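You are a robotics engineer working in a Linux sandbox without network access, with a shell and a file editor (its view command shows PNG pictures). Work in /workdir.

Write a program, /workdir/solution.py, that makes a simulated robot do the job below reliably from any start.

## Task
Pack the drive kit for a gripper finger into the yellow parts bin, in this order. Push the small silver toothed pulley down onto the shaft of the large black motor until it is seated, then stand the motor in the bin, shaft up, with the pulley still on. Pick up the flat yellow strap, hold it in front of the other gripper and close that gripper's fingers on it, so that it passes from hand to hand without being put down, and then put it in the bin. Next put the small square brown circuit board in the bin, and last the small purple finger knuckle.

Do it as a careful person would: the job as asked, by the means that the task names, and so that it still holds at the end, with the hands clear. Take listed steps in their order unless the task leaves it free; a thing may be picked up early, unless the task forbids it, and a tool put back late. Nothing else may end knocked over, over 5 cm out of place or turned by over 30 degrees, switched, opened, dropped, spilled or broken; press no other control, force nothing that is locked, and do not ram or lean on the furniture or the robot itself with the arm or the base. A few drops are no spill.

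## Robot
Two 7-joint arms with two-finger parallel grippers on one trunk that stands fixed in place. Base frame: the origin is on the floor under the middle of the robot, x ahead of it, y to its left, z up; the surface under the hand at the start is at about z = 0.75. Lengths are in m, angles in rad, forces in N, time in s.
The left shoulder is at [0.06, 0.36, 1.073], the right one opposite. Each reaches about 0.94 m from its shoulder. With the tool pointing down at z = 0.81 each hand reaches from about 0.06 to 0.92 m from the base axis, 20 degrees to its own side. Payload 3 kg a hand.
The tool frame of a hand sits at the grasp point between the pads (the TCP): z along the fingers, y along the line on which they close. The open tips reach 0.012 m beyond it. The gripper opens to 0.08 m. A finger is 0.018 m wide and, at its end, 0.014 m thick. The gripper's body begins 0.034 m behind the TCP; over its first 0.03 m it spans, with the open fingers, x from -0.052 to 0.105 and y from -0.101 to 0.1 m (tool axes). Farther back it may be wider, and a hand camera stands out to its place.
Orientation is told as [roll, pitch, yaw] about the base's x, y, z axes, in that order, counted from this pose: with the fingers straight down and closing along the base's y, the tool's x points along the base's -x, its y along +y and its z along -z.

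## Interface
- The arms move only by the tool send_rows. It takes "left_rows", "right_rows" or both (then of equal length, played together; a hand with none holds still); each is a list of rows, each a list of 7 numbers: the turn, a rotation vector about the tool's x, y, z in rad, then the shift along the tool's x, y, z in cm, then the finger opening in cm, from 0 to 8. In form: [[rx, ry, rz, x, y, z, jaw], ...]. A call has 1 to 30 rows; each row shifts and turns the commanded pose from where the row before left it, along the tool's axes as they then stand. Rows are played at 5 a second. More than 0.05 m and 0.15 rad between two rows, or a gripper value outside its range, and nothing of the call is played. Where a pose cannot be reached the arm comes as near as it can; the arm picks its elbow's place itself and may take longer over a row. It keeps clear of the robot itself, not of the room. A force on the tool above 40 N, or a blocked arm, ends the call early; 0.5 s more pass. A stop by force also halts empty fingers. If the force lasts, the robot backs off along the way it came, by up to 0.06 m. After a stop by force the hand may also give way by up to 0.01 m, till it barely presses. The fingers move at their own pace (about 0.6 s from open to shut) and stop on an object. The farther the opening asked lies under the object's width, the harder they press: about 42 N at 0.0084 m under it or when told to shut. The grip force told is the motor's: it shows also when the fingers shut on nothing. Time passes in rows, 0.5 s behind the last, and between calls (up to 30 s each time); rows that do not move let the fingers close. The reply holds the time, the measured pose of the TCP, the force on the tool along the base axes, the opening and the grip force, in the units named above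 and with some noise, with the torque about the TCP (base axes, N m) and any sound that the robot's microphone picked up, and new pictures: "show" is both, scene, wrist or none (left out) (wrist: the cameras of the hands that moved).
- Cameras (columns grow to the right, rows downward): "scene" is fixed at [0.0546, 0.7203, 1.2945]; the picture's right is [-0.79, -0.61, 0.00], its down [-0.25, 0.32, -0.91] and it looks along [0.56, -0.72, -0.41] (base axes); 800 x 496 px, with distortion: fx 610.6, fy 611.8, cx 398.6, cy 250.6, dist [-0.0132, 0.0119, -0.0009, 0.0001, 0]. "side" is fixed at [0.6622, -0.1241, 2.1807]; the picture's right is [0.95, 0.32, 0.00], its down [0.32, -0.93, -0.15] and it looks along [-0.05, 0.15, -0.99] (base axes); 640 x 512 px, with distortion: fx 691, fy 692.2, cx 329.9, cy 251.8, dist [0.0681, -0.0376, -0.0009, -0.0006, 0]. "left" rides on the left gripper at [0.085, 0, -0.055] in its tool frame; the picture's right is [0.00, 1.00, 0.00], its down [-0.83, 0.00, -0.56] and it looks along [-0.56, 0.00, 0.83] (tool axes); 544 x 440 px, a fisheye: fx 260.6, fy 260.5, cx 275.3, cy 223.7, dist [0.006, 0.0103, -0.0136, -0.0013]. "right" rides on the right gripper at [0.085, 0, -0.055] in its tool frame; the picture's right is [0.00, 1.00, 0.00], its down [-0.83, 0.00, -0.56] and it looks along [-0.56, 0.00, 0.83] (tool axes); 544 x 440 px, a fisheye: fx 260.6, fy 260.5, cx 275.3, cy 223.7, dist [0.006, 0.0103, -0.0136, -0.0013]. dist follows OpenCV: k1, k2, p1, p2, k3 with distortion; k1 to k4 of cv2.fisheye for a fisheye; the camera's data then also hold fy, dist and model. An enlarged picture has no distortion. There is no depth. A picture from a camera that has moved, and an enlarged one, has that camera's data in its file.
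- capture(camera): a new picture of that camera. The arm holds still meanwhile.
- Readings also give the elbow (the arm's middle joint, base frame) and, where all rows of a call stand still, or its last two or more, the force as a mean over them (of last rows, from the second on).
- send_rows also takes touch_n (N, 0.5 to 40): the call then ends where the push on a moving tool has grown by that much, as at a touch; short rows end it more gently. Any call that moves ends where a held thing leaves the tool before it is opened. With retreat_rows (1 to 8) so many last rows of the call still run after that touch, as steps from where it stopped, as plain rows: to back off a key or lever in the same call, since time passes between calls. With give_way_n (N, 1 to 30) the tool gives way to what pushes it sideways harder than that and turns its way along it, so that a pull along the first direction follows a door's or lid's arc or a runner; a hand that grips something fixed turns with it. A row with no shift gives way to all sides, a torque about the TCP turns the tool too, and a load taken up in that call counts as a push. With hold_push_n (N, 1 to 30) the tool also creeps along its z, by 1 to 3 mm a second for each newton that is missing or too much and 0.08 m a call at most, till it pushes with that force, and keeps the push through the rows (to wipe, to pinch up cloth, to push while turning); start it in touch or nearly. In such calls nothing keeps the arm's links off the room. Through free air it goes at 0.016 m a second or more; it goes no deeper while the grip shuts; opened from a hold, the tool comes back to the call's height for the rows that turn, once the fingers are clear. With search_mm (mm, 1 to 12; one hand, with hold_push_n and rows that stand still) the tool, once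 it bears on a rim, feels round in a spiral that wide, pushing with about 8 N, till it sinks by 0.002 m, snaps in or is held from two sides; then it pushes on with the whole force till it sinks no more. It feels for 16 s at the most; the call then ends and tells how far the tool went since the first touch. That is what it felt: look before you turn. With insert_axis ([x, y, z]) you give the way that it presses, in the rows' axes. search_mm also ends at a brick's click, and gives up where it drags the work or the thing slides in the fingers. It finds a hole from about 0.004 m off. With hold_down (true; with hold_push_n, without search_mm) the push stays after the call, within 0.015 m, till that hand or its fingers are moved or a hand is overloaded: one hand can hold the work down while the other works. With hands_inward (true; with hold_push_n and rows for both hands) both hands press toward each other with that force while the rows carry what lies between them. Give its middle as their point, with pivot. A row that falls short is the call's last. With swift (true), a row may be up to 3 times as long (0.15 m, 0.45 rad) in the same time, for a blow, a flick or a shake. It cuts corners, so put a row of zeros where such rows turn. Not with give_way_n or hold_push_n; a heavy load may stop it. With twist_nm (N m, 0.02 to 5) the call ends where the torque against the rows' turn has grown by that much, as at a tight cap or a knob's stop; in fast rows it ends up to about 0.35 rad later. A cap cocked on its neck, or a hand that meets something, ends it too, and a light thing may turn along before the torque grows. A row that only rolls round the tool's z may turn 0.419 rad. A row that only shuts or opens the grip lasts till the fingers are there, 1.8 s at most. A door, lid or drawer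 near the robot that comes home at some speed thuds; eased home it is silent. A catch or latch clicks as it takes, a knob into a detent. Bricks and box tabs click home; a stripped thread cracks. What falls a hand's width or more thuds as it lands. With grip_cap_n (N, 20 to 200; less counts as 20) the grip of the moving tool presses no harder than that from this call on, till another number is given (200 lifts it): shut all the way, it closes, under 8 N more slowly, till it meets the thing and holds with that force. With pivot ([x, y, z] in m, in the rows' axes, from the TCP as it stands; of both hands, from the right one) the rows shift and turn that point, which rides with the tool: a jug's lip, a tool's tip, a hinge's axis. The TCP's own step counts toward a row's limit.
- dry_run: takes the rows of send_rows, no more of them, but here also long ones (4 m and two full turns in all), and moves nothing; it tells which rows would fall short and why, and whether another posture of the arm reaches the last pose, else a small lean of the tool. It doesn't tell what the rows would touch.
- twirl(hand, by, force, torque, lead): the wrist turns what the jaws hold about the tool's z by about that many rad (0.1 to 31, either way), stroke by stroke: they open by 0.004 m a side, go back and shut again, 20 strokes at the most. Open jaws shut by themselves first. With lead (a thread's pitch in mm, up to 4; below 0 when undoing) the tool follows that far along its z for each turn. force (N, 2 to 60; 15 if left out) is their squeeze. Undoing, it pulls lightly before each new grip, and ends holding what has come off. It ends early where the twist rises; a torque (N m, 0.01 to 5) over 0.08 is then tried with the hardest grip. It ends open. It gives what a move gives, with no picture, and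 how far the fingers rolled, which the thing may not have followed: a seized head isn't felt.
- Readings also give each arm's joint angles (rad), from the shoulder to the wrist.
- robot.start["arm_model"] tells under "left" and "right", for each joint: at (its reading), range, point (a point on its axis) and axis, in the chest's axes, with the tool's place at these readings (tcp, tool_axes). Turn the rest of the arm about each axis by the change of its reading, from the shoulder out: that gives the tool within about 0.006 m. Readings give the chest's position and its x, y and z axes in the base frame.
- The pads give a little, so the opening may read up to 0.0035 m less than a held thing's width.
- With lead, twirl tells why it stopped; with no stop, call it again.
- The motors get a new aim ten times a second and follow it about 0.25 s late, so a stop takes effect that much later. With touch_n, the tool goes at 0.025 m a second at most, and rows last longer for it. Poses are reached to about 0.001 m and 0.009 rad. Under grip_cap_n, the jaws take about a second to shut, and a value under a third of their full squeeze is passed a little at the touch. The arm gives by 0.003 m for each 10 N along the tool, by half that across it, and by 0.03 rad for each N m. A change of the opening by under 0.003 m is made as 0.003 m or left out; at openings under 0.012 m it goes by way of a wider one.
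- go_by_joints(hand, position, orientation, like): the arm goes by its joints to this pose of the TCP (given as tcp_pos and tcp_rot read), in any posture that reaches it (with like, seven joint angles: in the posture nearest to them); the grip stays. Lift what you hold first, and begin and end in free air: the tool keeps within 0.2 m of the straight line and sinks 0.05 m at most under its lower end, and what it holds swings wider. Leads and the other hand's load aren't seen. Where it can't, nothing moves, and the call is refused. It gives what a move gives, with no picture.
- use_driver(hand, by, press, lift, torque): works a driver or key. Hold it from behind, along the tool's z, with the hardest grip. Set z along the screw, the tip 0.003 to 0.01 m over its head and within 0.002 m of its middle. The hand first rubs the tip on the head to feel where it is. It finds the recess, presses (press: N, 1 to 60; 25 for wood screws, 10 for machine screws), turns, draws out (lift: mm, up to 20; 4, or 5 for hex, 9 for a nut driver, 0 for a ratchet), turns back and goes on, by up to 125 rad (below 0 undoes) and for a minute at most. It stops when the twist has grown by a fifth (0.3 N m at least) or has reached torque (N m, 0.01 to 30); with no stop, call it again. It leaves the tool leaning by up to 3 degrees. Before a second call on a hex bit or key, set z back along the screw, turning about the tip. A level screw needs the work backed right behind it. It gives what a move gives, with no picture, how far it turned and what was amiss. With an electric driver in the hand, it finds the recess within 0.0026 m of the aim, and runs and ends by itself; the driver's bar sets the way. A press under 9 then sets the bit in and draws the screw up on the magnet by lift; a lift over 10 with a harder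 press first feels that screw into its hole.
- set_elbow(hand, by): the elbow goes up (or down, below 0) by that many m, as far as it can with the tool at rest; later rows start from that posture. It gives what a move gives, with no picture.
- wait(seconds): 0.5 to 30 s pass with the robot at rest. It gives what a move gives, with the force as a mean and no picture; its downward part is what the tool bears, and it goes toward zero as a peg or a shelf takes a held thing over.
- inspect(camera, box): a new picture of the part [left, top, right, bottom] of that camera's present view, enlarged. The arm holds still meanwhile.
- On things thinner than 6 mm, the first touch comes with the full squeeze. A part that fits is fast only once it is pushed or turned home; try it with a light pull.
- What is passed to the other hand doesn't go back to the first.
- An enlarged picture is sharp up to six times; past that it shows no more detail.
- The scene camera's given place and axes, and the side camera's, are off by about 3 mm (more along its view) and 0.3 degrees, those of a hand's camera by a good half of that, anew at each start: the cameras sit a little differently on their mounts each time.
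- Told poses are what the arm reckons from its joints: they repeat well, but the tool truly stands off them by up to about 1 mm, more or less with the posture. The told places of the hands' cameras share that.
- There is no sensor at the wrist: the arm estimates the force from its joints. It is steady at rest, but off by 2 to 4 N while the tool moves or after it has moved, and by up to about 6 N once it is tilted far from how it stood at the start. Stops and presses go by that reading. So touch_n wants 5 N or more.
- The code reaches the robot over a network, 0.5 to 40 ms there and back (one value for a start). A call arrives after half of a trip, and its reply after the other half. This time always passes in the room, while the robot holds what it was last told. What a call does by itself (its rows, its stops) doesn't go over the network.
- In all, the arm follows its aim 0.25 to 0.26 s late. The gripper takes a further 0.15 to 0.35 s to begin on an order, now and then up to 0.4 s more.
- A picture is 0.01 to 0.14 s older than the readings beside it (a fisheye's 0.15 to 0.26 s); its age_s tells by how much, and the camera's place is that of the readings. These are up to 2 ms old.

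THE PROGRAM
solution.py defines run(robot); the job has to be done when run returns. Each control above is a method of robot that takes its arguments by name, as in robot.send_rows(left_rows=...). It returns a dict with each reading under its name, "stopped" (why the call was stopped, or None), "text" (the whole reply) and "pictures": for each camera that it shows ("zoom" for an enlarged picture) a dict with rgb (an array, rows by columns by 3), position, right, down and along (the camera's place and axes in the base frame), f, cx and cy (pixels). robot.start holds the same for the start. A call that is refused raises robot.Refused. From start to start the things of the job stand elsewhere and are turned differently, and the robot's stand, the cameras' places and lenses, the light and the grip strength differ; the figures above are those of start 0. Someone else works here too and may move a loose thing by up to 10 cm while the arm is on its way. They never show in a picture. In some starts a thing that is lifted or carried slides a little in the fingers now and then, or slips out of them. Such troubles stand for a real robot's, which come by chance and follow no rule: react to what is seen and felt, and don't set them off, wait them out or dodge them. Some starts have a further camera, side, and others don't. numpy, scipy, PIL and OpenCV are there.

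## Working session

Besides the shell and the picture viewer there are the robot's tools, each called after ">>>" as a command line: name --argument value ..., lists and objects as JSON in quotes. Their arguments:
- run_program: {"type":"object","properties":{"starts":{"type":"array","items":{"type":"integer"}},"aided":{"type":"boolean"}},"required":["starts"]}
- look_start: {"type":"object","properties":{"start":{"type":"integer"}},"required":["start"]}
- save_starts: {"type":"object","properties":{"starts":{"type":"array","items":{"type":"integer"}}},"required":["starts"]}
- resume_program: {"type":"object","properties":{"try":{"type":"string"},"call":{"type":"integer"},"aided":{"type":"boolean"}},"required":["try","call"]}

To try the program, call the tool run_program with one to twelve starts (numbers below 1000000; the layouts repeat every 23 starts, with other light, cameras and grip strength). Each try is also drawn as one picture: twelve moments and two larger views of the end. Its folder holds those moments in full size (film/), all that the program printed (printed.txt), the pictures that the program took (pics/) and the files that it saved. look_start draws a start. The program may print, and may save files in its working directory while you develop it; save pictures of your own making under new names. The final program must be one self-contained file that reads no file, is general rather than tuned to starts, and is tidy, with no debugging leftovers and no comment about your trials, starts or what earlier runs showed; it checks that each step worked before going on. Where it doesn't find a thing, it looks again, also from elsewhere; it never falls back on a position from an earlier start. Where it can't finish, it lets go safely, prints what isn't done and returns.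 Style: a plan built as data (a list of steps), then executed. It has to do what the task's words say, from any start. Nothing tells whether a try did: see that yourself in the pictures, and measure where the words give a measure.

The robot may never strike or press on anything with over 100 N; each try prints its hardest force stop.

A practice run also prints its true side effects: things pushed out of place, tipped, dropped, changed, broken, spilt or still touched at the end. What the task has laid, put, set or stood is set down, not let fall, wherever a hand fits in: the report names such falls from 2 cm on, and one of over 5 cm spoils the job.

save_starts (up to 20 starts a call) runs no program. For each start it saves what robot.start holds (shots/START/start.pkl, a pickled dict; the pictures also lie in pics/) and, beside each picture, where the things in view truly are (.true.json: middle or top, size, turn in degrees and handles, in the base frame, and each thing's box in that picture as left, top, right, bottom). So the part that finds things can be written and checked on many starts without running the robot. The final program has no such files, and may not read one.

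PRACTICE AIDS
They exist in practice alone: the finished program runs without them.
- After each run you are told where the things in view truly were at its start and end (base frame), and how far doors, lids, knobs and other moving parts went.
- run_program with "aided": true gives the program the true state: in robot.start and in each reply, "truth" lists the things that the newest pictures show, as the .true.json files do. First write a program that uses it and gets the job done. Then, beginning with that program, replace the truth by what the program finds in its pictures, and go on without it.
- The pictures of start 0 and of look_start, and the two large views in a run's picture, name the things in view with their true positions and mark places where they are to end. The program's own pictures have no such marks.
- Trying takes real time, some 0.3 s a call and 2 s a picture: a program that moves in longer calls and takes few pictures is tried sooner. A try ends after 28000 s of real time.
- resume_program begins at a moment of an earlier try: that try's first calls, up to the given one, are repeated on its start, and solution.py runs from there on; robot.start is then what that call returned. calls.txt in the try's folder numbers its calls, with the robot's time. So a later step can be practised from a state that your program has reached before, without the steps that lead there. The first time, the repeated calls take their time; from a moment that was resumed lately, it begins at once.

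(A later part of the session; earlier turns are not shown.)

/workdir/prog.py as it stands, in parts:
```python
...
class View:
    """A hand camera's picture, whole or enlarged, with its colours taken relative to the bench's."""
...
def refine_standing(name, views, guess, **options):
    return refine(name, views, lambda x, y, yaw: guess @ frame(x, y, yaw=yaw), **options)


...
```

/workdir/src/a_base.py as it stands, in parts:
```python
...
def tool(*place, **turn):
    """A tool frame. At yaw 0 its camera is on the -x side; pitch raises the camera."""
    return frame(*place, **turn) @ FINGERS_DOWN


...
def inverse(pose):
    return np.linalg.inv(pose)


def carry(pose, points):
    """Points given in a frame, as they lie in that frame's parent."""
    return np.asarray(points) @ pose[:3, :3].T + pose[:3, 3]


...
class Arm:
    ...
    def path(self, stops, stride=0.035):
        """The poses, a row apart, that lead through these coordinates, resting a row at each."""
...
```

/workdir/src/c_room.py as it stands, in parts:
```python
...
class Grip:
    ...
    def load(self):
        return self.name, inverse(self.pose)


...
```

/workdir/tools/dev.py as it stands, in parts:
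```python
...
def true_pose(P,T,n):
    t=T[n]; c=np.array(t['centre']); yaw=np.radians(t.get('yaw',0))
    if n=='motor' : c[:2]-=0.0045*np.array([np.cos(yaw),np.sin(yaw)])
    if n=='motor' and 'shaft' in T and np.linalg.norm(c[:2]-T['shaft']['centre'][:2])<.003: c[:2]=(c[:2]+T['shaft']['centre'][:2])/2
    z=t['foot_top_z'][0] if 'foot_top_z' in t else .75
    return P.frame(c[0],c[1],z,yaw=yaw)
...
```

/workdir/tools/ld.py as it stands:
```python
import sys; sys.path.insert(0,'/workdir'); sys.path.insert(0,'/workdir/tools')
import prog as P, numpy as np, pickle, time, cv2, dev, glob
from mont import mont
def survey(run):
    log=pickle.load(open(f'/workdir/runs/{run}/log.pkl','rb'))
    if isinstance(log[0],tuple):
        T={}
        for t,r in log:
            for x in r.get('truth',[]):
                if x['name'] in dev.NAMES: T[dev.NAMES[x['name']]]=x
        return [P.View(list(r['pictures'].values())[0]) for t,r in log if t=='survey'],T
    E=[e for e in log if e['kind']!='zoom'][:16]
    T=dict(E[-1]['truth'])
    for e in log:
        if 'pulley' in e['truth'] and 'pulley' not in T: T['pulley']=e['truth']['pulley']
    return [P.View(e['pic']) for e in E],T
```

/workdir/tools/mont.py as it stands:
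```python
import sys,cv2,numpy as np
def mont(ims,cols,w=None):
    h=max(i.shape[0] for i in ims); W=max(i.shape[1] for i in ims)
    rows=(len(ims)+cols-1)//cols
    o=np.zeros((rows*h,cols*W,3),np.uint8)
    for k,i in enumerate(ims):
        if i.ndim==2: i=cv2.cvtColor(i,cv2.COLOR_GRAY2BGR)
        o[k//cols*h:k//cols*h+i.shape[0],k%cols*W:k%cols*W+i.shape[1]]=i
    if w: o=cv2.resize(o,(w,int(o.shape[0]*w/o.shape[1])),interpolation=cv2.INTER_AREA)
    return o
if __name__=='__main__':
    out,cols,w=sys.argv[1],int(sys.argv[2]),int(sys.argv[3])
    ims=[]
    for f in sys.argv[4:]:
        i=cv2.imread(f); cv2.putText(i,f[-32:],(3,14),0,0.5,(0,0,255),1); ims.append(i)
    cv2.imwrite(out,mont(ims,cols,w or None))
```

>>> run_program --starts '[46,49,52,54,55,61,63,68]' --aided true

```text
start 46: the program ran to its end; ended at 501 s after 283 calls; force stops 0; side effects: none; picture: runs/013_start46/film.png
truly, at the start (base frame, m): large stepper motor shaft middle [0.777, -0.031, 0.809], turned to 0.0 degrees (shut 0.0, open 360.0); large stepper motor middle [0.773, -0.03, 0.775], turned 175.0 degrees; spares bin top [0.687, 0.218, 0.754], turned -155.0 degrees; yellow motor strap middle [0.627, -0.178, 0.752], turned 31.0 degrees; parts bin middle [0.687, 0.218, 0.812], turned -155.0 degrees; brown prototype board middle [0.719, -0.204, 0.752], turned 22.0 degrees; small purple finger knuckle middle [0.514, 0.197, 0.756], turned -119.0 degrees; boom forearm middle [0.717, -0.358, 1.056], turned to 0.0 degrees (shut 0.0, open 25.0); boom signal wire middle [0.735, -0.283, 0.98]; boom servo wire middle [0.747, -0.288, 0.966]; camera head middle [0.843, -0.213, 1.034], turned to 0.0 degrees (shut 0.0, open 40.0); boom video cable middle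 [0.781, -0.294, 0.98]; camera head lead middle [0.826, -0.262, 1.01]; lens focus ring middle [0.872, -0.177, 1.041], turned to 0.0 degrees (shut 0.0, open 120.0); boom upper link middle [0.712, -0.389, 0.987], turned to -0.0 degrees (shut 0.0, open 20.0); boom turntable middle [0.757, -0.299, 0.852], turned to -0.0 degrees (shut 0.0, open 20.0)
truly, at the end (base frame, m): large stepper motor shaft middle [0.708, 0.241, 0.813], turned to -0.0 degrees (shut 0.0, open 360.0); large stepper motor middle [0.704, 0.239, 0.779], turned -155.0 degrees; spares bin top [0.687, 0.218, 0.754], turned -155.0 degrees; yellow motor strap middle [0.655, 0.271, 0.756], turned -154.0 degrees; parts bin middle [0.687, 0.218, 0.812], turned -155.0 degrees; brown prototype board middle [0.632, 0.247, 0.759], turned -65.0 degrees; small purple finger knuckle middle [0.639, 0.227, 0.762], turned -156.0 degrees; bottle cap middle [0.51, -0.65, 0.966], turned 90.0 degrees; water bottle middle [0.51, -0.65, 0.854], turned 90.0 degrees; boom forearm middle [0.717, -0.358, 1.056], turned to 0.0 degrees (shut 0.0, open 25.0); boom upper link middle [0.712, -0.389, 0.987], turned to -0.0 degrees (shut 0.0, open 20.0)
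truly, parts that move: large stepper motor shaft turns from 0 (shut) to 360 (open) degrees: 0 at the start, 0 to 0 on the way, -0 at the end; boom forearm turns from 0 (shut) to 25 (open) degrees: 0 at the start, 0 to 0 on the way, 0 at the end; camera head turns from 0 (shut) to 40 (open) degrees: 0 at the start, 0 to 0 on the way, 0 at the end; lens focus ring turns from 0 (shut) to 120 (open) degrees: 0 at the start, 0 to 0 on the way, 0 at the end; boom upper link turns from 0 (shut) to 20 (open) degrees: -0 at the start, -0 to -0 on the way, -0 at the end; boom turntable turns from 0 (shut) to 20 (open) degrees: -0 at the start, -0 to -0 on the way, -0 at the end; press lever turns from 0 (shut) to 125 (open) degrees: -0 at the start, -0 to -0 on the way, -0 at the end; press ram slides from 0 (shut) to 34 (open) mm: 0 at the start, 0 to 0 on the way, 0 at the end
#52 stopped in row 6 (right hand): the held thing left the tool; the commanded pose is now the measured one
#52 seat the pulley on the motor's shaft: the pulley slipped out of the right hand
#119 push snap -0.001
#216 in hand board [-2.1  1.7 -0.3] tilt 0
#243 in hand board [-1.1  1.4  2.6] tilt 18
#283 sim 501s real 671s cpu 79s calls 283

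start 49: the program ran to its end; ended at 423 s after 235 calls; force stops 0; side effects: motor pulley tipped; brown prototype board was let fall 3 cm into its place; picture: runs/013_start49/film.png
truly, at the start (base frame, m): large stepper motor shaft middle [0.703, -0.312, 0.809], turned to 0.0 degrees (shut 0.0, open 360.0); large stepper motor middle [0.702, -0.307, 0.775], turned 105.0 degrees; spares bin top [0.735, 0.159, 0.754], turned -9.0 degrees; yellow motor strap middle [0.666, -0.214, 0.752], turned 143.0 degrees; parts bin middle [0.735, 0.159, 0.812], turned -9.0 degrees; brown prototype board middle [0.683, -0.037, 0.752], turned -1.0 degrees; small purple finger knuckle middle [0.562, -0.01, 0.756], turned 139.0 degrees; boom forearm middle [0.717, -0.458, 1.056], turned to 0.0 degrees (shut 0.0, open 25.0); boom signal wire middle [0.735, -0.383, 0.98]; boom servo wire middle [0.747, -0.388, 0.966]; boom upper link middle [0.712, -0.489, 0.987], turned to -0.0 degrees (shut 0.0, open 20.0); boom video cable middle [0.781, -0.394, 0.98]; camera head lead middle [0.826, -0.362, 1.01]; camera head middle [0.843, -0.313, 1.034], turned to 0.0 degrees (shut 0.0, open 40.0); boom turntable middle [0.757, -0.399, 0.852], turned to -0.0 degrees (shut 0.0, open 20.0); lens focus ring middle [0.872, -0.277, 1.041], turned to 0.0 degrees (shut 0.0, open 120.0)
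truly, at the end (base frame, m): large stepper motor shaft middle [0.712, 0.151, 0.813], turned to 0.0 degrees (shut 0.0, open 360.0); large stepper motor middle [0.713, 0.156, 0.779], turned 81.0 degrees; spares bin top [0.735, 0.159, 0.754], turned -9.0 degrees; yellow motor strap middle [0.737, 0.094, 0.756], turned 170.0 degrees; parts bin middle [0.735, 0.159, 0.812], turned -9.0 degrees; brown prototype board middle [0.771, 0.106, 0.758], turned 107.0 degrees; small purple finger knuckle middle [0.772, 0.134, 0.762], turned 6.0 degrees; bottle cap middle [0.51, -0.75, 0.966], turned 90.0 degrees; boom forearm middle [0.717, -0.458, 1.056], turned to 0.0 degrees (shut 0.0, open 25.0); boom upper link middle [0.712, -0.489, 0.987], turned to -0.0 degrees (shut 0.0, open 20.0); boom signal wire middle [0.735, -0.383, 0.98]; water bottle middle [0.51, -0.75, 0.854], turned 90.0 degrees; boom servo wire middle [0.747, -0.388, 0.966]
truly, parts that move: large stepper motor shaft turns from 0 (shut) to 360 (open) degrees: 0 at the start, 0 to 0 on the way, 0 at the end; boom forearm turns from 0 (shut) to 25 (open) degrees: 0 at the start, 0 to 0 on the way, 0 at the end; boom upper link turns from 0 (shut) to 20 (open) degrees: -0 at the start, -0 to -0 on the way, -0 at the end; camera head turns from 0 (shut) to 40 (open) degrees: 0 at the start, 0 to 0 on the way, 0 at the end; boom turntable turns from 0 (shut) to 20 (open) degrees: -0 at the start, -0 to -0 on the way, -0 at the end; lens focus ring turns from 0 (shut) to 120 (open) degrees: 0 at the start, 0 to 0 on the way, 0 at the end; press lever turns from 0 (shut) to 125 (open) degrees: -0 at the start, -0 to -0 on the way, -0 at the end; press ram slides from 0 (shut) to 34 (open) mm: 0 at the start, 0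 to 0 on the way, 0 at the end
#67 push None 0.0139
#160 in hand strap [-0.8 -0.5  4.1] tilt 156
#235 sim 422s real 590s cpu 58s calls 235

start 52: the program ran to its end; ended at 452 s after 267 calls; force stops 0; side effects: yellow motor strap was let fall 2 cm into its place; small purple finger knuckle was let fall 2 cm into its place; picture: runs/013_start52/film.png
truly, at the start (base frame, m): large stepper motor shaft middle [0.569, -0.262, 0.809], turned to 0.0 degrees (shut 0.0, open 360.0); large stepper motor middle [0.568, -0.266, 0.775], turned -107.0 degrees; spares bin top [0.728, 0.113, 0.754], turned -38.0 degrees; yellow motor strap middle [0.649, -0.25, 0.752], turned -102.0 degrees; parts bin middle [0.728, 0.113, 0.812], turned -38.0 degrees; brown prototype board middle [0.73, -0.083, 0.752], turned -68.0 degrees; small purple finger knuckle middle [0.679, 0.362, 0.756], turned 89.0 degrees; boom forearm middle [0.717, -0.408, 1.056], turned to 0.0 degrees (shut 0.0, open 25.0); boom upper link middle [0.712, -0.439, 0.987], turned to -0.0 degrees (shut 0.0, open 20.0); boom signal wire middle [0.735, -0.333, 0.98]; boom servo wire middle [0.747, -0.338, 0.966]; boom video cable middle [0.781, -0.344, 0.98]; camera head lead middle [0.826, -0.312, 1.01]; camera head middle [0.843, -0.264, 1.034], turned to 0.0 degrees (shut 0.0, open 40.0); boom turntable middle [0.757, -0.349, 0.852], turned to -0.0 degrees (shut 0.0, open 20.0); lens focus ring middle [0.872, -0.227, 1.041], turned to 0.0 degrees (shut 0.0, open 120.0)
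truly, at the end (base frame, m): large stepper motor shaft middle [0.697, 0.121, 0.813], turned to -0.0 degrees (shut 0.0, open 360.0); large stepper motor middle [0.699, 0.125, 0.779], turned 52.0 degrees; spares bin top [0.728, 0.113, 0.754], turned -38.0 degrees; yellow motor strap middle [0.707, 0.052, 0.756], turned -37.0 degrees; parts bin middle [0.728, 0.113, 0.812], turned -38.0 degrees; brown prototype board middle [0.716, 0.049, 0.758], turned -42.0 degrees; small purple finger knuckle middle [0.736, 0.069, 0.76], turned 144.0 degrees; bottle cap middle [0.51, -0.7, 0.966], turned 90.0 degrees; boom forearm middle [0.717, -0.408, 1.056], turned to 0.0 degrees (shut 0.0, open 25.0); boom upper link middle [0.712, -0.439, 0.987], turned to -0.0 degrees (shut 0.0, open 20.0); water bottle middle [0.51, -0.7, 0.854], turned 90.0 degrees; boom signal wire middle [0.735, -0.333, 0.98]
truly, parts that move: large stepper motor shaft turns from 0 (shut) to 360 (open) degrees: 0 at the start, 0 to 0 on the way, -0 at the end; boom forearm turns from 0 (shut) to 25 (open) degrees: 0 at the start, 0 to 0 on the way, 0 at the end; boom upper link turns from 0 (shut) to 20 (open) degrees: -0 at the start, -0 to -0 on the way, -0 at the end; camera head turns from 0 (shut) to 40 (open) degrees: 0 at the start, 0 to 0 on the way, 0 at the end; boom turntable turns from 0 (shut) to 20 (open) degrees: -0 at the start, -0 to -0 on the way, -0 at the end; lens focus ring turns from 0 (shut) to 120 (open) degrees: 0 at the start, 0 to 0 on the way, 0 at the end; press lever turns from 0 (shut) to 125 (open) degrees: -0 at the start, -0 to -0 on the way, -0 at the end; press ram slides from 0 (shut) to 34 (open) mm: 0 at the start, 0 to 0 on the way, 0 at the end
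#67 push snap -0.0017
#140 in hand strap [ 1.  -0.2  3.1] tilt 151
#161 stopped in row 6 (right hand): the held thing left the tool; the commanded pose is now the measured one
#161 put the circuit board in the bin: the right hand was stopped on its way up
#162 put the circuit board in the bin: the board slipped out of the right hand
#267 sim 452s real 612s cpu 74s calls 267

start 54: the program ran to its end; ended at 324 s after 208 calls; force stops 0; side effects: yellow motor strap was let fall 4 cm into its place; small purple finger knuckle was let fall 2 cm into its place; picture: runs/013_start54/film.png
truly, at the start (base frame, m): large stepper motor shaft middle [0.696, -0.221, 0.809], turned to -0.0 degrees (shut 0.0, open 360.0); large stepper motor middle [0.692, -0.22, 0.775], turned 176.0 degrees; spares bin top [0.706, 0.153, 0.754], turned -14.0 degrees; yellow motor strap middle [0.644, -0.159, 0.752], turned 179.0 degrees; parts bin middle [0.706, 0.153, 0.812], turned -14.0 degrees; brown prototype board middle [0.571, -0.351, 0.752], turned 163.0 degrees; small purple finger knuckle middle [0.451, 0.24, 0.756], turned -29.0 degrees; boom forearm middle [0.717, -0.408, 1.056], turned to 0.0 degrees (shut 0.0, open 25.0); boom signal wire middle [0.735, -0.333, 0.98]; boom upper link middle [0.712, -0.439, 0.987], turned to -0.0 degrees (shut 0.0, open 20.0); boom servo wire middle [0.747, -0.338, 0.966]; boom video cable middle [0.781, -0.344, 0.98]; camera head lead middle [0.826, -0.312, 1.01]; camera head middle [0.843, -0.263, 1.034], turned to 0.0 degrees (shut 0.0, open 40.0); boom turntable middle [0.757, -0.349, 0.852], turned to -0.0 degrees (shut 0.0, open 20.0); short grey cable middle [0.755, -0.41, 0.812]
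truly, at the end (base frame, m): large stepper motor shaft middle [0.71, 0.11, 0.813], turned to 0.1 degrees (shut 0.0, open 360.0); large stepper motor middle [0.709, 0.106, 0.779], turned -104.0 degrees; spares bin top [0.706, 0.153, 0.754], turned -14.0 degrees; yellow motor strap middle [0.669, 0.06, 0.756], turned 166.0 degrees; parts bin middle [0.706, 0.153, 0.812], turned -14.0 degrees; brown prototype board middle [0.655, 0.105, 0.756], turned 166.0 degrees; small purple finger knuckle middle [0.654, 0.142, 0.76], turned -12.0 degrees; bottle cap middle [0.51, -0.7, 0.966], turned 90.0 degrees; boom forearm middle [0.717, -0.408, 1.056], turned to 0.0 degrees (shut 0.0, open 25.0); boom upper link middle [0.712, -0.439, 0.987], turned to -0.0 degrees (shut 0.0, open 20.0); water bottle middle [0.51, -0.7, 0.854], turned 90.0 degrees; boom signal wire middle [0.735, -0.333, 0.98]
truly, parts that move: large stepper motor shaft turns from 0 (shut) to 360 (open) degrees: -0 at the start, -0 to 0.1 on the way, 0.1 at the end; boom forearm turns from 0 (shut) to 25 (open) degrees: 0 at the start, 0 to 0 on the way, 0 at the end; boom upper link turns from 0 (shut) to 20 (open) degrees: -0 at the start, -0 to -0 on the way, -0 at the end; camera head turns from 0 (shut) to 40 (open) degrees: 0 at the start, 0 to 0 on the way, 0 at the end; boom turntable turns from 0 (shut) to 20 (open) degrees: -0 at the start, -0 to -0 on the way, -0 at the end; press lever turns from 0 (shut) to 125 (open) degrees: -0 at the start, -0 to -0 on the way, -0 at the end; lens focus ring turns from 0 (shut) to 120 (open) degrees: 0 at the start, 0 to 0 on the way, 0 at the end; press ram slides from 0 (shut) to 34 (open) mm: 0 at the start, 0 to 0 on the way, 0 at the end
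#67 push snap -0.002
#208 sim 324s real 441s cpu 39s calls 208

start 55: the program ran to its end; ended at 400 s after 230 calls; force stops 0; side effects: none; picture: runs/013_start55/film.png
truly, at the start (base frame, m): large stepper motor shaft middle [0.526, -0.172, 0.809], turned to 0.0 degrees (shut 0.0, open 360.0); large stepper motor middle [0.53, -0.171, 0.775], turned 9.0 degrees; spares bin top [0.772, 0.112, 0.754], turned -99.0 degrees; yellow motor strap middle [0.673, -0.245, 0.752], turned -3.0 degrees; parts bin middle [0.772, 0.112, 0.812], turned -99.0 degrees; brown prototype board middle [0.807, -0.097, 0.752], turned -116.0 degrees; small purple finger knuckle middle [0.457, 0.126, 0.756], turned 100.0 degrees; boom forearm middle [0.717, -0.458, 1.056], turned to 0.0 degrees (shut 0.0, open 25.0); boom signal wire middle [0.735, -0.383, 0.98]; boom upper link middle [0.712, -0.489, 0.987], turned to -0.0 degrees (shut 0.0, open 20.0); boom servo wire middle [0.747, -0.388, 0.966]; boom video cable middle [0.781, -0.394, 0.98]; camera head lead middle [0.826, -0.362, 1.01]; camera head middle [0.843, -0.314, 1.034], turned to 0.0 degrees (shut 0.0, open 40.0); lens focus ring middle [0.872, -0.277, 1.041], turned to 0.0 degrees (shut 0.0, open 120.0); boom turntable middle [0.757, -0.399, 0.852], turned to -0.0 degrees (shut 0.0, open 20.0)
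truly, at the end (base frame, m): large stepper motor shaft middle [0.767, 0.138, 0.813], turned to -0.8 degrees (shut 0.0, open 360.0); large stepper motor middle [0.766, 0.133, 0.779], turned -99.0 degrees; spares bin top [0.772, 0.112, 0.754], turned -99.0 degrees; yellow motor strap middle [0.712, 0.108, 0.756], turned 81.0 degrees; parts bin middle [0.772, 0.112, 0.812], turned -99.0 degrees; brown prototype board middle [0.711, 0.086, 0.76], turned -12.0 degrees; small purple finger knuckle middle [0.705, 0.076, 0.769], turned -86.0 degrees; bottle cap middle [0.51, -0.75, 0.966], turned 90.0 degrees; boom forearm middle [0.717, -0.458, 1.056], turned to 0.0 degrees (shut 0.0, open 25.0); boom upper link middle [0.712, -0.489, 0.987], turned to -0.0 degrees (shut 0.0, open 20.0); boom signal wire middle [0.735, -0.383, 0.98]; water bottle middle [0.51, -0.75, 0.854], turned 90.0 degrees; boom servo wire middle [0.747, -0.388, 0.966]
truly, parts that move: large stepper motor shaft turns from 0 (shut) to 360 (open) degrees: 0 at the start, -0.8 to 0 on the way, -0.8 at the end; boom forearm turns from 0 (shut) to 25 (open) degrees: 0 at the start, 0 to 0 on the way, 0 at the end; boom upper link turns from 0 (shut) to 20 (open) degrees: -0 at the start, -0 to -0 on the way, -0 at the end; camera head turns from 0 (shut) to 40 (open) degrees: 0 at the start, 0 to 0 on the way, 0 at the end; lens focus ring turns from 0 (shut) to 120 (open) degrees: 0 at the start, 0 to 0 on the way, 0 at the end; boom turntable turns from 0 (shut) to 20 (open) degrees: -0 at the start, -0 to -0 on the way, -0 at the end; press lever turns from 0 (shut) to 125 (open) degrees: -0 at the start, -0 to -0 on the way, -0 at the end; press ram slides from 0 (shut) to 34 (open) mm: 0 at the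 start, 0 to 0 on the way, 0 at the end
#67 push snap -0.0016
#230 sim 400s real 554s cpu 67s calls 230

start 61: the program ran to its end; ended at 442 s after 238 calls; force stops 0; side effects: motor pulley tipped; picture: runs/013_start61/film.png
truly, at the start (base frame, m): large stepper motor shaft middle [0.578, -0.16, 0.809], turned to -0.0 degrees (shut 0.0, open 360.0); large stepper motor middle [0.578, -0.156, 0.775], turned 91.0 degrees; spares bin top [0.651, 0.06, 0.754], turned -19.0 degrees; yellow motor strap middle [0.47, -0.176, 0.752], turned -5.0 degrees; parts bin middle [0.651, 0.06, 0.812], turned -19.0 degrees; brown prototype board middle [0.537, -0.234, 0.752], turned -48.0 degrees; small purple finger knuckle middle [0.571, 0.354, 0.756], turned 36.0 degrees; boom forearm middle [0.667, -0.458, 1.056], turned to 0.0 degrees (shut 0.0, open 25.0); boom signal wire middle [0.685, -0.383, 0.98]; boom servo wire middle [0.697, -0.388, 0.966]; boom upper link middle [0.662, -0.489, 0.987], turned to -0.0 degrees (shut 0.0, open 20.0); boom video cable middle [0.731, -0.394, 0.98]; camera head middle [0.793, -0.314, 1.034], turned to 0.0 degrees (shut 0.0, open 40.0); camera head lead middle [0.776, -0.362, 1.01]; lens focus ring middle [0.822, -0.277, 1.041], turned to 0.0 degrees (shut 0.0, open 120.0); boom turntable middle [0.707, -0.399, 0.852], turned to -0.0 degrees (shut 0.0, open 20.0)
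truly, at the end (base frame, m): large stepper motor shaft middle [0.624, 0.055, 0.813], turned to -0.0 degrees (shut 0.0, open 360.0); large stepper motor middle [0.62, 0.057, 0.779], turned 161.0 degrees; spares bin top [0.651, 0.06, 0.754], turned -19.0 degrees; yellow motor strap middle [0.642, -0.005, 0.756], turned -15.0 degrees; parts bin middle [0.651, 0.06, 0.812], turned -19.0 degrees; brown prototype board middle [0.664, -0.006, 0.76], turned -114.0 degrees; small purple finger knuckle middle [0.667, -0.016, 0.768], turned 165.0 degrees; boom forearm middle [0.667, -0.458, 1.056], turned to 0.0 degrees (shut 0.0, open 25.0); bottle cap middle [0.46, -0.75, 0.966], turned 90.0 degrees; boom upper link middle [0.662, -0.489, 0.987], turned to -0.0 degrees (shut 0.0, open 20.0); boom signal wire middle [0.685, -0.383, 0.98]; boom servo wire middle [0.697, -0.388, 0.966]; boom video cable middle [0.731, -0.394, 0.98]; water bottle middle [0.46, -0.75, 0.854], turned 90.0 degrees; press lever middle [0.766, 0.48, 1.031], turned to -0.0 degrees (shut 0.0, open 125.0)
truly, parts that move: large stepper motor shaft turns from 0 (shut) to 360 (open) degrees: -0 at the start, -0 to -0 on the way, -0 at the end; boom forearm turns from 0 (shut) to 25 (open) degrees: 0 at the start, 0 to 0 on the way, 0 at the end; boom upper link turns from 0 (shut) to 20 (open) degrees: -0 at the start, -0 to -0 on the way, -0 at the end; camera head turns from 0 (shut) to 40 (open) degrees: 0 at the start, 0 to 0 on the way, 0 at the end; lens focus ring turns from 0 (shut) to 120 (open) degrees: 0 at the start, 0 to 0 on the way, 0 at the end; boom turntable turns from 0 (shut) to 20 (open) degrees: -0 at the start, -0 to -0 on the way, -0 at the end; press lever turns from 0 (shut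) to 125 (open) degrees: -0 at the start, -0 to -0 on the way, -0 at the end; press ram slides from 0 (shut) to 34 (open) mm: 0 at the start, 0 to 0 on the way, 0 at the end
#92 push None 0.0141
#238 sim 442s real 615s cpu 64s calls 238

start 63: the program ran to its end; ended at 414 s after 229 calls; force stops 0; side effects: none; picture: runs/013_start63/film.png
truly, at the start (base frame, m): large stepper motor shaft middle [0.709, -0.078, 0.809], turned to 0.0 degrees (shut 0.0, open 360.0); large stepper motor middle [0.712, -0.081, 0.775], turned -48.0 degrees; spares bin top [0.665, 0.126, 0.754], turned -2.0 degrees; yellow motor strap middle [0.595, -0.13, 0.752], turned 30.0 degrees; parts bin middle [0.665, 0.126, 0.812], turned -2.0 degrees; brown prototype board middle [0.51, -0.064, 0.752], turned 166.0 degrees; small purple finger knuckle middle [0.428, 0.037, 0.756], turned 15.0 degrees; boom forearm middle [0.667, -0.358, 1.056], turned to 0.0 degrees (shut 0.0, open 25.0); boom signal wire middle [0.685, -0.283, 0.98]; boom servo wire middle [0.697, -0.288, 0.966]; boom upper link middle [0.662, -0.389, 0.987], turned to -0.0 degrees (shut 0.0, open 20.0); boom video cable middle [0.731, -0.294, 0.98]; camera head lead middle [0.776, -0.262, 1.01]; camera head middle [0.793, -0.214, 1.034], turned to 0.0 degrees (shut 0.0, open 40.0); lens focus ring middle [0.822, -0.177, 1.041], turned to 0.0 degrees (shut 0.0, open 120.0); boom turntable middle [0.707, -0.299, 0.852], turned to -0.0 degrees (shut 0.0, open 20.0)
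truly, at the end (base frame, m): large stepper motor shaft middle [0.643, 0.114, 0.813], turned to -0.0 degrees (shut 0.0, open 360.0); large stepper motor middle [0.638, 0.114, 0.779], turned 178.0 degrees; spares bin top [0.665, 0.126, 0.754], turned -2.0 degrees; yellow motor strap middle [0.674, 0.063, 0.756], turned 178.0 degrees; parts bin middle [0.665, 0.126, 0.812], turned -2.0 degrees; brown prototype board middle [0.701, 0.069, 0.76], turned 77.0 degrees; small purple finger knuckle middle [0.711, 0.058, 0.768], turned -166.0 degrees; bottle cap middle [0.46, -0.65, 0.966], turned 90.0 degrees; boom forearm middle [0.667, -0.358, 1.056], turned to 0.0 degrees (shut 0.0, open 25.0); boom upper link middle [0.662, -0.389, 0.987], turned to -0.0 degrees (shut 0.0, open 20.0); water bottle middle [0.46, -0.65, 0.854], turned 90.0 degrees; boom signal wire middle [0.685, -0.283, 0.98]; boom servo wire middle [0.697, -0.288, 0.966]; boom video cable middle [0.731, -0.294, 0.98]
truly, parts that move: large stepper motor shaft turns from 0 (shut) to 360 (open) degrees: 0 at the start, 0 to 0 on the way, -0 at the end; boom forearm turns from 0 (shut) to 25 (open) degrees: 0 at the start, 0 to 0 on the way, 0 at the end; boom upper link turns from 0 (shut) to 20 (open) degrees: -0 at the start, -0 to -0 on the way, -0 at the end; camera head turns from 0 (shut) to 40 (open) degrees: 0 at the start, 0 to 0 on the way, 0 at the end; lens focus ring turns from 0 (shut) to 120 (open) degrees: 0 at the start, 0 to 0 on the way, 0 at the end; boom turntable turns from 0 (shut) to 20 (open) degrees: -0 at the start, -0 to -0 on the way, -0 at the end; press lever turns from 0 (shut) to 125 (open) degrees: -0 at the start, -0 to -0 on the way, -0 at the end; press ram slides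 from 0 (shut) to 34 (open) mm: 0 at the start, 0 to 0 on the way, 0 at the end
#88 push None 0.0005
#229 sim 414s real 629s cpu 63s calls 229

start 68: the program ran to its end; ended at 625 s after 433 calls; force stops 0; side effects: perfboard was dropped, not set down; brown prototype board was let fall 7 cm into its place; picture: runs/013_start68/film.png
truly, at the start (base frame, m): large stepper motor shaft middle [0.609, 0.05, 0.809], turned to 0.0 degrees (shut 0.0, open 360.0); large stepper motor middle [0.613, 0.051, 0.775], turned 9.0 degrees; spares bin top [0.745, 0.125, 0.754], turned 2.0 degrees; yellow motor strap middle [0.561, -0.23, 0.752], turned -100.0 degrees; parts bin middle [0.745, 0.125, 0.812], turned 2.0 degrees; brown prototype board middle [0.454, 0.084, 0.752], turned 74.0 degrees; small purple finger knuckle middle [0.398, 0.303, 0.756], turned -90.0 degrees; boom forearm middle [0.667, -0.358, 1.056], turned to 0.0 degrees (shut 0.0, open 25.0); boom signal wire middle [0.685, -0.283, 0.98]; boom servo wire middle [0.697, -0.288, 0.966]; camera head middle [0.793, -0.213, 1.034], turned to 0.0 degrees (shut 0.0, open 40.0); boom video cable middle [0.731, -0.294, 0.98]; camera head lead middle [0.776, -0.262, 1.01]; boom upper link middle [0.662, -0.389, 0.987], turned to -0.0 degrees (shut 0.0, open 20.0); lens focus ring middle [0.822, -0.177, 1.041], turned to 0.0 degrees (shut 0.0, open 120.0); boom turntable middle [0.707, -0.299, 0.852], turned to -0.0 degrees (shut 0.0, open 20.0)
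truly, at the end (base frame, m): large stepper motor shaft middle [0.726, 0.113, 0.813], turned to 0.0 degrees (shut 0.0, open 360.0); large stepper motor middle [0.731, 0.113, 0.779], turned 2.0 degrees; spares bin top [0.745, 0.125, 0.754], turned 2.0 degrees; yellow motor strap middle [0.764, 0.064, 0.756], turned 2.0 degrees; parts bin middle [0.745, 0.125, 0.812], turned 2.0 degrees; brown prototype board middle [0.779, 0.061, 0.76], turned 37.0 degrees; small purple finger knuckle middle [0.398, 0.303, 0.756], turned -90.0 degrees; bottle cap middle [0.46, -0.65, 0.966], turned 90.0 degrees; boom forearm middle [0.667, -0.358, 1.056], turned to 0.0 degrees (shut 0.0, open 25.0); boom upper link middle [0.662, -0.389, 0.987], turned to -0.0 degrees (shut 0.0, open 20.0); water bottle middle [0.46, -0.65, 0.854], turned 90.0 degrees; boom signal wire middle [0.685, -0.283, 0.98]; boom servo wire middle [0.697, -0.288, 0.966]; boom video cable middle [0.731, -0.294, 0.98]
truly, parts that move: large stepper motor shaft turns from 0 (shut) to 360 (open) degrees: 0 at the start, 0 to 0 on the way, 0 at the end; boom forearm turns from 0 (shut) to 25 (open) degrees: 0 at the start, 0 to 0 on the way, 0 at the end; camera head turns from 0 (shut) to 40 (open) degrees: 0 at the start, 0 to 0 on the way, 0 at the end; boom upper link turns from 0 (shut) to 20 (open) degrees: -0 at the start, -0 to -0 on the way, -0 at the end; lens focus ring turns from 0 (shut) to 120 (open) degrees: 0 at the start, 0 to 0 on the way, 0 at the end; boom turntable turns from 0 (shut) to 20 (open) degrees: -0 at the start, -0 to -0 on the way, -0 at the end; press lever turns from 0 (shut) to 125 (open) degrees: -0 at the start, -0 to -0 on the way, -0 at the end; press ram slides from 0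 (shut) to 34 (open) mm: 0 at the start, 0 to 0 on the way, 0 at the end
#66 push None 0.0008
#83 stopped in row 5 (left hand): the held thing left the tool; the commanded pose is now the measured one
#83 stand the motor in the bin: the motor slipped out of the left hand
#138 in hand motor [-6.9 -0.1 -0.1] tilt 0
#144 in hand motor [-7.1 -0.5  0.4] tilt 0
#192 in hand strap [ 1.1 -0.2  1.7] tilt 157
#221 in hand board [0.2 0.6 2.2] tilt 17
#223 stopped in row 25 (left hand): the held thing left the tool; the commanded pose is now the measured one
#224 put the circuit board in the bin: the board slipped out of the left hand
#265 put the circuit board in the bin: the board is nowhere to be seen
#306 put the circuit board in the bin: the board is nowhere to be seen
#347 put the circuit board in the bin: the board is nowhere to be seen
#388 put the circuit board in the bin: the board is nowhere to be seen
#429 put the circuit board in the bin: the board is nowhere to be seen
#429 NOT done: put the circuit board in the bin; put the knuckle in the bin
#433 sim 625s real 822s cpu 86s calls 433
```

```bash
cd /workdir; cat > tools/tr.py <<'E'
"""tr.py run from to [thing]: trace of calls"""
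import sys; sys.path.insert(0,'/workdir/tools')
from ld import *
np.set_printoptions(suppress=True,precision=1,linewidth=170)
def pose(r,h): return P.tool(*r[h+'_tcp_pos'],*r[h+'_tcp_rot'][::-1])
if __name__=='__main__':
  T=pickle.load(open(f'/workdir/runs/{sys.argv[1]}/trace.pkl','rb')); a,b=map(int,sys.argv[2:4]); n=sys.argv[4]; h={'l':'left','r':'right'}[sys.argv[5]]
  for e in T[a-1:b]:
    r=e['rep']
    if h+'_tcp_pos' not in r: continue
    t=e['truth'].get(n); p=pose(r,h)
    print(e['n'],round(e['t']),e['call'][:4],e['rows'],np.round(p[:3,3]*1000,1),'w',round(r[h+'_grip_width']*1000,1),'g',r[h+'_grasp_force'],'F',r[h+'_force'],*((P.carry(P.inverse(p),t['centre'])*1000,t['centre'],t.get('tilt')) if t else()),(r['stopped'] or '')[:70],r.get('heard') or '')
E
cat > tools/sl.py <<'E'
"""slides of held things per run"""
import sys; sys.path.insert(0,'/workdir/tools')
from tr import *
for run in sys.argv[1:]:
    T=pickle.load(open(f'/workdir/runs/{run}/trace.pkl','rb')); last={}; out=[]
    for e in T:
        r=e['rep']
        for h,l in e['loads'].items():
            if not l: last.pop(h,None); continue
            if h+'_tcp_pos' in r and l[0] in e['truth']:
                p=pose(r,h); c=P.carry(P.inverse(p),e['truth'][l[0]]['centre'])*1000
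                if h not in last: last[h]=c,e['t'],p[2,3]; out.append(f"\n   {l[0]} {h[0]} g{r[h+'_grasp_force']:.0f} #{e['n']} {c}")
                elif np.linalg.norm(c-last[h][0])>1.3: out.append(f"| #{e['n']} +{e['t']-last[h][1]:.0f}s {c-last[h][0]}"); last[h]=c,*last[h][1:]
    print(run,*out)
E
python tools/sl.py 013_start46 013_start49 013_start52 013_start68 013_start61 013_start54 | cut -c1-220
```

```text
013_start46 
   pulley r g20 #52 [  4.    1.  109.3] 
   pulley r g29 #105 [1.8 0.  8.3] | #109 +3s [-0.7  0.7  0.9] 
   motor l g29 #136 [-11.5  -0.6  21. ] 
   strap r g30 #165 [-19.   -1.3  10.4] | #169 +6s [0.2 0.4 1.5] 
   strap l g29 #181 [-35.1  -0.4   4.5] 
   board r g29 #213 [-9.2  0.6 10.2] | #217 +4s [-0.  -1.5 -0.3] 
   board l g29 #233 [-6.6 -0.5 10.7] | #237 +9s [-1.7  1.2  1.9] 
   knuckle l g29 #263 [ 4.   0.6 10.6]
013_start49 
   pulley r g31 #53 [-0.  -0.5  9.2] 
   motor r g31 #82 [ 9.6 -0.4 22.2] 
   motor l g31 #102 [-1.5  4.2 21.2] | #106 +8s [0.1 0.4 4.3] 
   strap r g31 #133 [-0.2 -0.4 10.1] 
   strap l g31 #150 [-36.9   0.2   6.5] | #154 +17s [-0.4 -0.6  3.2] | #164 +31s [-0.1  1.1 -0.9] 
   board r g31 #182 [-7.  -0.4 10.8] | #187 +7s [-0.3  1.1 -0.6] 
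   knuckle l g31 #213 [ 2.4  0.8 10.9] | #226 +23s [ 1.1 -1.   0.1]
013_start52 
   pulley r g28 #53 [-0.5  0.4  8.7] 
   motor l g28 #84 [-6.1  4.1 22.5] | #88 +8s [-1.3  0.5  0.4] 
   strap r g28 #114 [19.9  0.3 10. ] 
   strap l g28 #130 [-35.6   0.2   6.1] | #133 +9s [ 0.3 -0.3  3.9] 
   board r g0 #161 [ -6.    2.8 109.6] | #162 +5s [ 25.1  55.1 123.4] 
   board r g28 #214 [-6.5  0.4  9.8] | #227 +20s [-0.5 -0.3  4.1] 
   knuckle l g28 #244 [ 0.8 -0.4  9. ] | #257 +26s [-0.1  0.4  1.7]
013_start68 
   pulley r g34 #52 [0.5 0.7 8.3] | #56 +5s [-0.3 -1.2  0.6] 
   motor l g27 #83 [ -5.6   5.  108.8] 
   motor l g34 #135 [-7.8  0.7 21.4] | #139 +4s [-0.5 -1.4  0.5] 
   strap r g34 #166 [33.6  0.4 10.7] | #170 +7s [ 0.9 -1.  -0.9] 
   strap l g34 #182 [-34.5  -0.7   5.9] | #186 +16s [-1.   1.   1.6] 
   board l g34 #212 [-7.3  0.9 10.2] | #216 +5s [-0.1 -0.9  1.9] | #223 +15s [-16.5  -4.4  60.6] | #224 +17s [-25.2 -20.3 114.8]
013_start61 
   motor l g31 #58 [ 2.2  0.2 22.1] 
   pulley r g31 #78 [-0.5  0.3  9.6] 
   motor l g30 #108 [ 2.6  0.3 21. ] 
   strap l g31 #137 [ 0.5 -0.4 10.4] 
   strap r g31 #154 [-35.7  -0.2   5.7] 
   board l g31 #185 [-7.4  0.  10.1] | #189 +6s [1.3 0.3 0.1] 
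   knuckle l g31 #215 [1.  0.3 9.3]
013_start54 
   pulley r g30 #53 [-0.2 -0.4  9.4] | #66 +10s [-1.2 -0.3  0.8] | #67 +15s [ 1.5  0.6 -2.2] 
   motor r g30 #82 [-8.   4.4 23.2] 
   strap r g30 #111 [ 0.6 -0.8  9.7] | #115 +5s [0.1 1.7 0.8] 
   strap l g30 #127 [-35.2   0.3   6.5] 
   board r g30 #156 [ 2.3 -0.2 10.6] | #169 +18s [-1.3 -0.4 -0.6] 
   knuckle l g30 #188 [-0.4  0.5  9.3]
```

```bash
cd /workdir; python tools/tr.py 013_start49 46 70 pulley r; python tools/tr.py 013_start61 86 94 pulley r;  python tools/tr.py 013_start63 84 90 pulley r; grep -h "pulley\|motor" runs/013_start49/full.txt runs/013_start61/full.txt | head -20
```

```text
48 65 send 1 [ 679.7 -151.4  866.9] w 35.7 g 0.0 F [-1.1, 1.4, -0.8] [ -0.7   1.6 108.9] [0.68, -0.15, 0.758] 0  
49 66 send 2 [ 681.  -149.4  867.4] w 35.7 g 0.0 F [0.1, 1.9, -1.3] [  1.3  -0.5 109.4] [0.68, -0.15, 0.758] 0  
50 70 send 19 [ 681.1 -149.3  779.2] w 35.7 g 0.1 F [0.5, 1.3, 0.0] [ 1.3 -0.4 21.2] [0.68, -0.15, 0.758] 0  
51 72 send 8 [ 679.9 -149.9  767. ] w 35.7 g 0.0 F [-0.1, 1.4, -1.6] [-0.1 -0.1  9. ] [0.68, -0.15, 0.758] 0  
52 74 send 1 [ 680.  -149.9  766.9] w 16.6 g 30.6 F [0.2, 0.7, -0.6] [-0.1 -0.1  8.9] [0.68, -0.15, 0.758] 0  
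53 75 send 6 [ 679.9 -149.5  867.2] w 16.6 g 30.9 F [0.2, 1.9, -2.5] [-0.  -0.5  9.2] [0.68, -0.15, 0.858] 0  
54 76 wait 0 [ 679.8 -149.5  867. ] w 16.6 g 30.9 F [0.4, 2.0, -2.5] [-0.1 -0.5  9. ] [0.68, -0.15, 0.858] 0  
57 78 send 8 [ 700.5 -312.8  863.9] w 16.6 g 30.9 F [-0.3, 1.2, -1.6] [-0.6  0.2  8.9] [0.701, -0.313, 0.855] 0  
58 80 wait 0 [ 700.5 -312.5  864. ] w 16.6 g 31.0 F [-0.3, 1.2, -1.5] [-0.8 -0.1  9. ] [0.701, -0.313, 0.855] 0  
61 81 wait 0 [ 700.5 -312.5  864. ] w 16.6 g 31.2 F [-0.3, 1.5, -1.4] [-0.8 -0.1  9. ] [0.701, -0.313, 0.855] 0  
64 82 send 2 [ 702.8 -310.4  863.8] w 16.6 g 30.9 F [-0.5, 1.0, -0.8] [-0.6 -0.4  8.8] [0.703, -0.311, 0.855] 0  
65 83 send 4 [ 702.7 -310.6  850.5] w 16.6 g 30.7 F [0.1, 1.4, -0.7] [-0.6 -0.2  8.5] [0.703, -0.311, 0.842] 0  
66 85 send 8 [ 701.8 -309.9  838. ] w 16.6 g 31.4 F [0.0, 1.0, 1.0] [-0.3  0.1  9. ] [0.702, -0.31, 0.829] 0  
67 102 send 10 [ 703.9 -304.3  833.3] w 16.6 g 30.8 F [-3.0, 3.4, 8.9] [0.  0.4 8.3] [0.704, -0.304, 0.825] 1  
68 104 send 1 [ 703.7 -304.5  833.2] w 33.5 g 0.2 F [-0.5, 2.1, -0.2] [-6.6 11.5 24.1] [0.715, -0.298, 0.809] 99  
69 105 send 4 [ 703.8 -305.   889.3] w 33.5 g 0.1 F [0.1, 1.5, -1.5] [-6.7 12.3 80.2] [0.715, -0.298, 0.809] 99  
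70 106 wait 0 [ 703.8 -305.   889.1] w 33.5 g 0.0 F [0.4, 1.5, -1.5] [-6.7 12.3 80. ] [0.715, -0.298, 0.809] 99  
86 142 wait 0 [500.5 150.3 865.1] w 16.5 g 31.2 F [-0.2, -0.2, 0.4] [-0.6  0.5  9.1] [0.501, 0.151, 0.856] 0  
89 143 send 2 [499.8 149.5 864.8] w 16.5 g 30.8 F [0.0, -1.0, 0.8] [-0.3  0.4  8.8] [0.5, 0.15, 0.856] 0  
90 145 send 4 [500.3 149.2 850.4] w 16.5 g 31.2 F [-1.5, -1.1, 1.9] [-0.8  0.5  9.4] [0.501, 0.15, 0.841] 0  
91 146 send 7 [500.5 149.3 838.3] w 16.5 g 30.5 F [-0.5, 0.4, 0.7] [-0.6  0.5  9.3] [0.501, 0.15, 0.829] 0  
92 164 send 10 [503.2 154.5 834.1] w 16.5 g 30.9 F [-5.1, -1.0, 9.0] [-0.8  0.2  9.1] [0.504, 0.155, 0.825] 0  
93 165 send 1 [503.4 154.  834.1] w 33.5 g 0.0 F [-2.0, -0.4, 0.8] [35.2 40.6 70. ] [0.459, 0.184, 0.764] 61  
94 166 send 4 [503.5 153.2 889.8] w 33.5 g 0.0 F [-0.7, 0.0, 0.6] [102.2  35.6 130.4] [0.396, 0.161, 0.759] 90  
85 138 send 2 [ 340.2 -459.9 1120.1] w 73.0 g 0.0 F [-0.4, -0.2, 0.7] [-160.8  611.4  263.9] [0.501, 0.151, 0.855] 0  
86 140 send 4 [ 340.2 -460.  1120.1] w 73.0 g 0.1 F [-0.1, -0.3, 0.6] [-160.8  610.6  277.9] [0.501, 0.15, 0.841] 0  
87 142 send 7 [ 340.1 -460.  1120.1] w 73.0 g 0.1 F [-0.9, 0.0, 0.4] [-161.9  610.6  288.9] [0.502, 0.15, 0.83] 0  
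88 160 send 10 [ 340.  -460.1 1120.1] w 73.0 g 0.0 F [-1.4, -0.1, 0.3] [-157.   612.7  307.9] [0.497, 0.152, 0.811] 0  
89 161 send 1 [ 340.1 -460.  1120.1] w 73.0 g 0.1 F [-1.4, -0.1, 0.3] [-155.9  612.6  307.9] [0.496, 0.152, 0.811] 0  
90 163 send 4 [ 340.2 -459.9 1120.1] w 73.0 g 0.1 F [-0.9, 0.4, 0.3] [-155.8  612.5  307.9] [0.496, 0.152, 0.811] 0  
[43s #41]    survey bin[1.0 -0.8 -0] motor[-1.1 -0.6 -16] ? strap[-1.7 -0.5 -0] board[0.4 -0.7 1] knuckle[0.8 -2.1 7]
[62s #47]        right pulley[0.6 0.4 1]
[80s #60]        right motor[-0.3 1.4 -0]
[106s #72]    check pulley [ 0.005 -0.016  0.059] 99 [0.796, 0.821]
[106s #72] done: seat the pulley on the motor's shaft
[111s #76]        right motor[0.5 2.2 -0]
[155s #96]        left motor[0.9 -2.0 -0]
[194s #121]    check motor [-0.021 -0.006  0.029] 0 [0.754, 0.805]
[194s #121] done: stand the motor in the bin
[42s #41]    survey bin[-2.0 -0.5 -1] motor[-2.7 1.2 14] ? strap[-1.9 -0.9 -0] board[-1.3 -0.3 -0] knuckle[-0.2 1.3 5]
[68s #47]        right motor[-0.6 -1.1 -0]
[78s #52]        left motor[-0.1 2.7 -1]
[119s #72]        right pulley[-1.0 -0.2 3]
[141s #85]        right motor[-2.9 -0.9 0]
[168s #97]    check pulley [ 0.107 -0.011  0.009] 90 [0.746, 0.771]
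[168s #97] done: seat the pulley on the motor's shaft
[178s #102]        left motor[-1.4 0.9 0]
[216s #127]    check motor [-0.028 -0.013  0.029] 0 [0.754, 0.805]
[216s #127] done: stand the motor in the bin
```

```bash
cd /workdir; cat > tools/f7.py <<'E'
import sys; sys.path.insert(0,'/workdir/tools')
from ld import *
np.set_printoptions(suppress=True,precision=1,linewidth=170)
def mk(e): h=e['cam']; return P.View(e['pic'],e['tint'][h],e['arms'][h]['pose'][:3,:3]@e['mount'][h])
def pairs(run,tag):
    log=pickle.load(open(f'/workdir/runs/{run}/log.pkl','rb'))
    for k,(e,z) in enumerate(zip(log,log[1:])):
        if e['tag'].startswith(tag) and z['kind']=='zoom' and z['tag']==e['tag']: yield k,e,z
if __name__=='__main__':
  for run in sys.argv[1:]:
    o={'left':[],'right':[]}
    for k,e,z in pairs(run,'look'):
        n=e['tag'].split()[1]; t=dev.true_pose(P,z['truth'],n); h=e['cam']; R=e['arms'][h]['pose'][:3,:3]
        f,p=P.refine_standing(n,[mk(z)],t,bands=(.003,.002,.0007))
        if f>.4: o[h].append(f"{n[:2]}{(R.T@(p-t)[:3,3])[:2]*1000}")
    for h in o: print(run[9:],h[0],e['mount'][h]*1000,*o[h])
E
python tools/f7.py 013_start{46,49,52,54,55,61,63,68}; python - <<'E'
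import pickle
for r,n in(('49',67),('61',92),('63',88),('68',66),('52',67)):
    e=pickle.load(open(f'/workdir/runs/013_start{r}/trace.pkl','rb'))[n-1]; print(r,[l for l in e['rep']['text'].splitlines() if not l.startswith(('left','right','chest','truth'))])
E
```

```text
46 l [ 1.1  0.7 -1.3] mo[ 1.1 -0.2] bo[-0.3 -0.9] kn[-1.  -0.9]
46 r [ 1.  -0.2  1.6] pu[-2.  -1.4] pu[-1.8 -1.2] mo[-0.1 -1.6] st[1.1 1.8] bo[ 2.1 -1.4]
49 l [-0.9  0.3  1.4] mo[0.9 2. ] kn[-0.2 -0.6]
49 r [ 2.3  0.7 -2.5] pu[-0.7  0.2] mo[1. 1.] mo[1.9 1.1] st[ 1.1 -0.4] bo[-0.3 -0.9]
52 l [ 2.6 -0.3 -4. ] mo[ 0.7 -1. ] kn[-0.8  0.4]
52 r [ 0.1 -0.5  0.5] pu[ 0.7 -0.2] mo[2.7 0.1] st[-0.4  0.8] bo[-1.3  1.3] bo[-1.5  1.1]
54 l [ 1.3 -0.2 -3.1] kn[ 1.1 -0.3]
54 r [ 1.9  0.2 -1.9] pu[0.  0.5] mo[1.2 0.2] mo[1.4 0.5] st[-0.7  0. ] bo[-1.   0.7]
55 l [-0.6  1.5  2.6] mo[ 1.4 -1.6] bo[-0.4  0.2] kn[-0.7  0.6]
55 r [0.9 0.8 2.2] pu[-0.3  0.9] mo[1. 1.] st[-0.   1.4] bo[-0.1 -0.1]
61 l [-0.4  0.6  1.9] mo[ 2.7 -0.1] mo[1.4 0.9] st[-0.4 -0.9] bo[-0.3 -0.8] kn[-0.7  0.9]
61 r [-0.  -1.7  1.8] mo[0.9 0.8] pu[0.7 0.7] mo[ 3.  -0.1]
63 l [-0.1 -0.4  0.4] pu[-0.2  0.8] mo[1.5 0.1] mo[ 1.1 -0.8] st[ 0.1 -0.7] bo[0.2 0.8] kn[-0.1 -0.5]
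63 r [ 2.7 -0.6 -3.4] mo[ 2.7 -0.4]
68 l [-1.7  0.9  3.8] mo[ 2.7 -0.2] mo[ 2.5 -0.1] bo[-0.5  1.6]
68 r [ 1.3  0.5 -0.9] pu[-0.6 -0.6] mo[-0.3  0.6] st[-0.2 -1. ]
49 ['time_s: 102.5', 'the right tool went since the first touch: [0.002, 0.0056, -0.0006]']
61 ['time_s: 163.8', 'the right tool went since the first touch: [0.0026, 0.0049, -0.0004]']
63 ['time_s: 159.9', 'the left tool went since the first touch: [-0.0051, 0.0021, 0.0]']
68 ['time_s: 105.8', 'the right tool went since the first touch: [0.0031, 0.005, 0.0001]']
52 ['time_s: 89.9', 'the right tool went since the first touch: [0.0005, 0.0004, -0.0161]', 'heard: snap', 'stopped in row 10 (right hand): it sank and bears again, or is held from two sides; the commanded pose is now the measured one']
```

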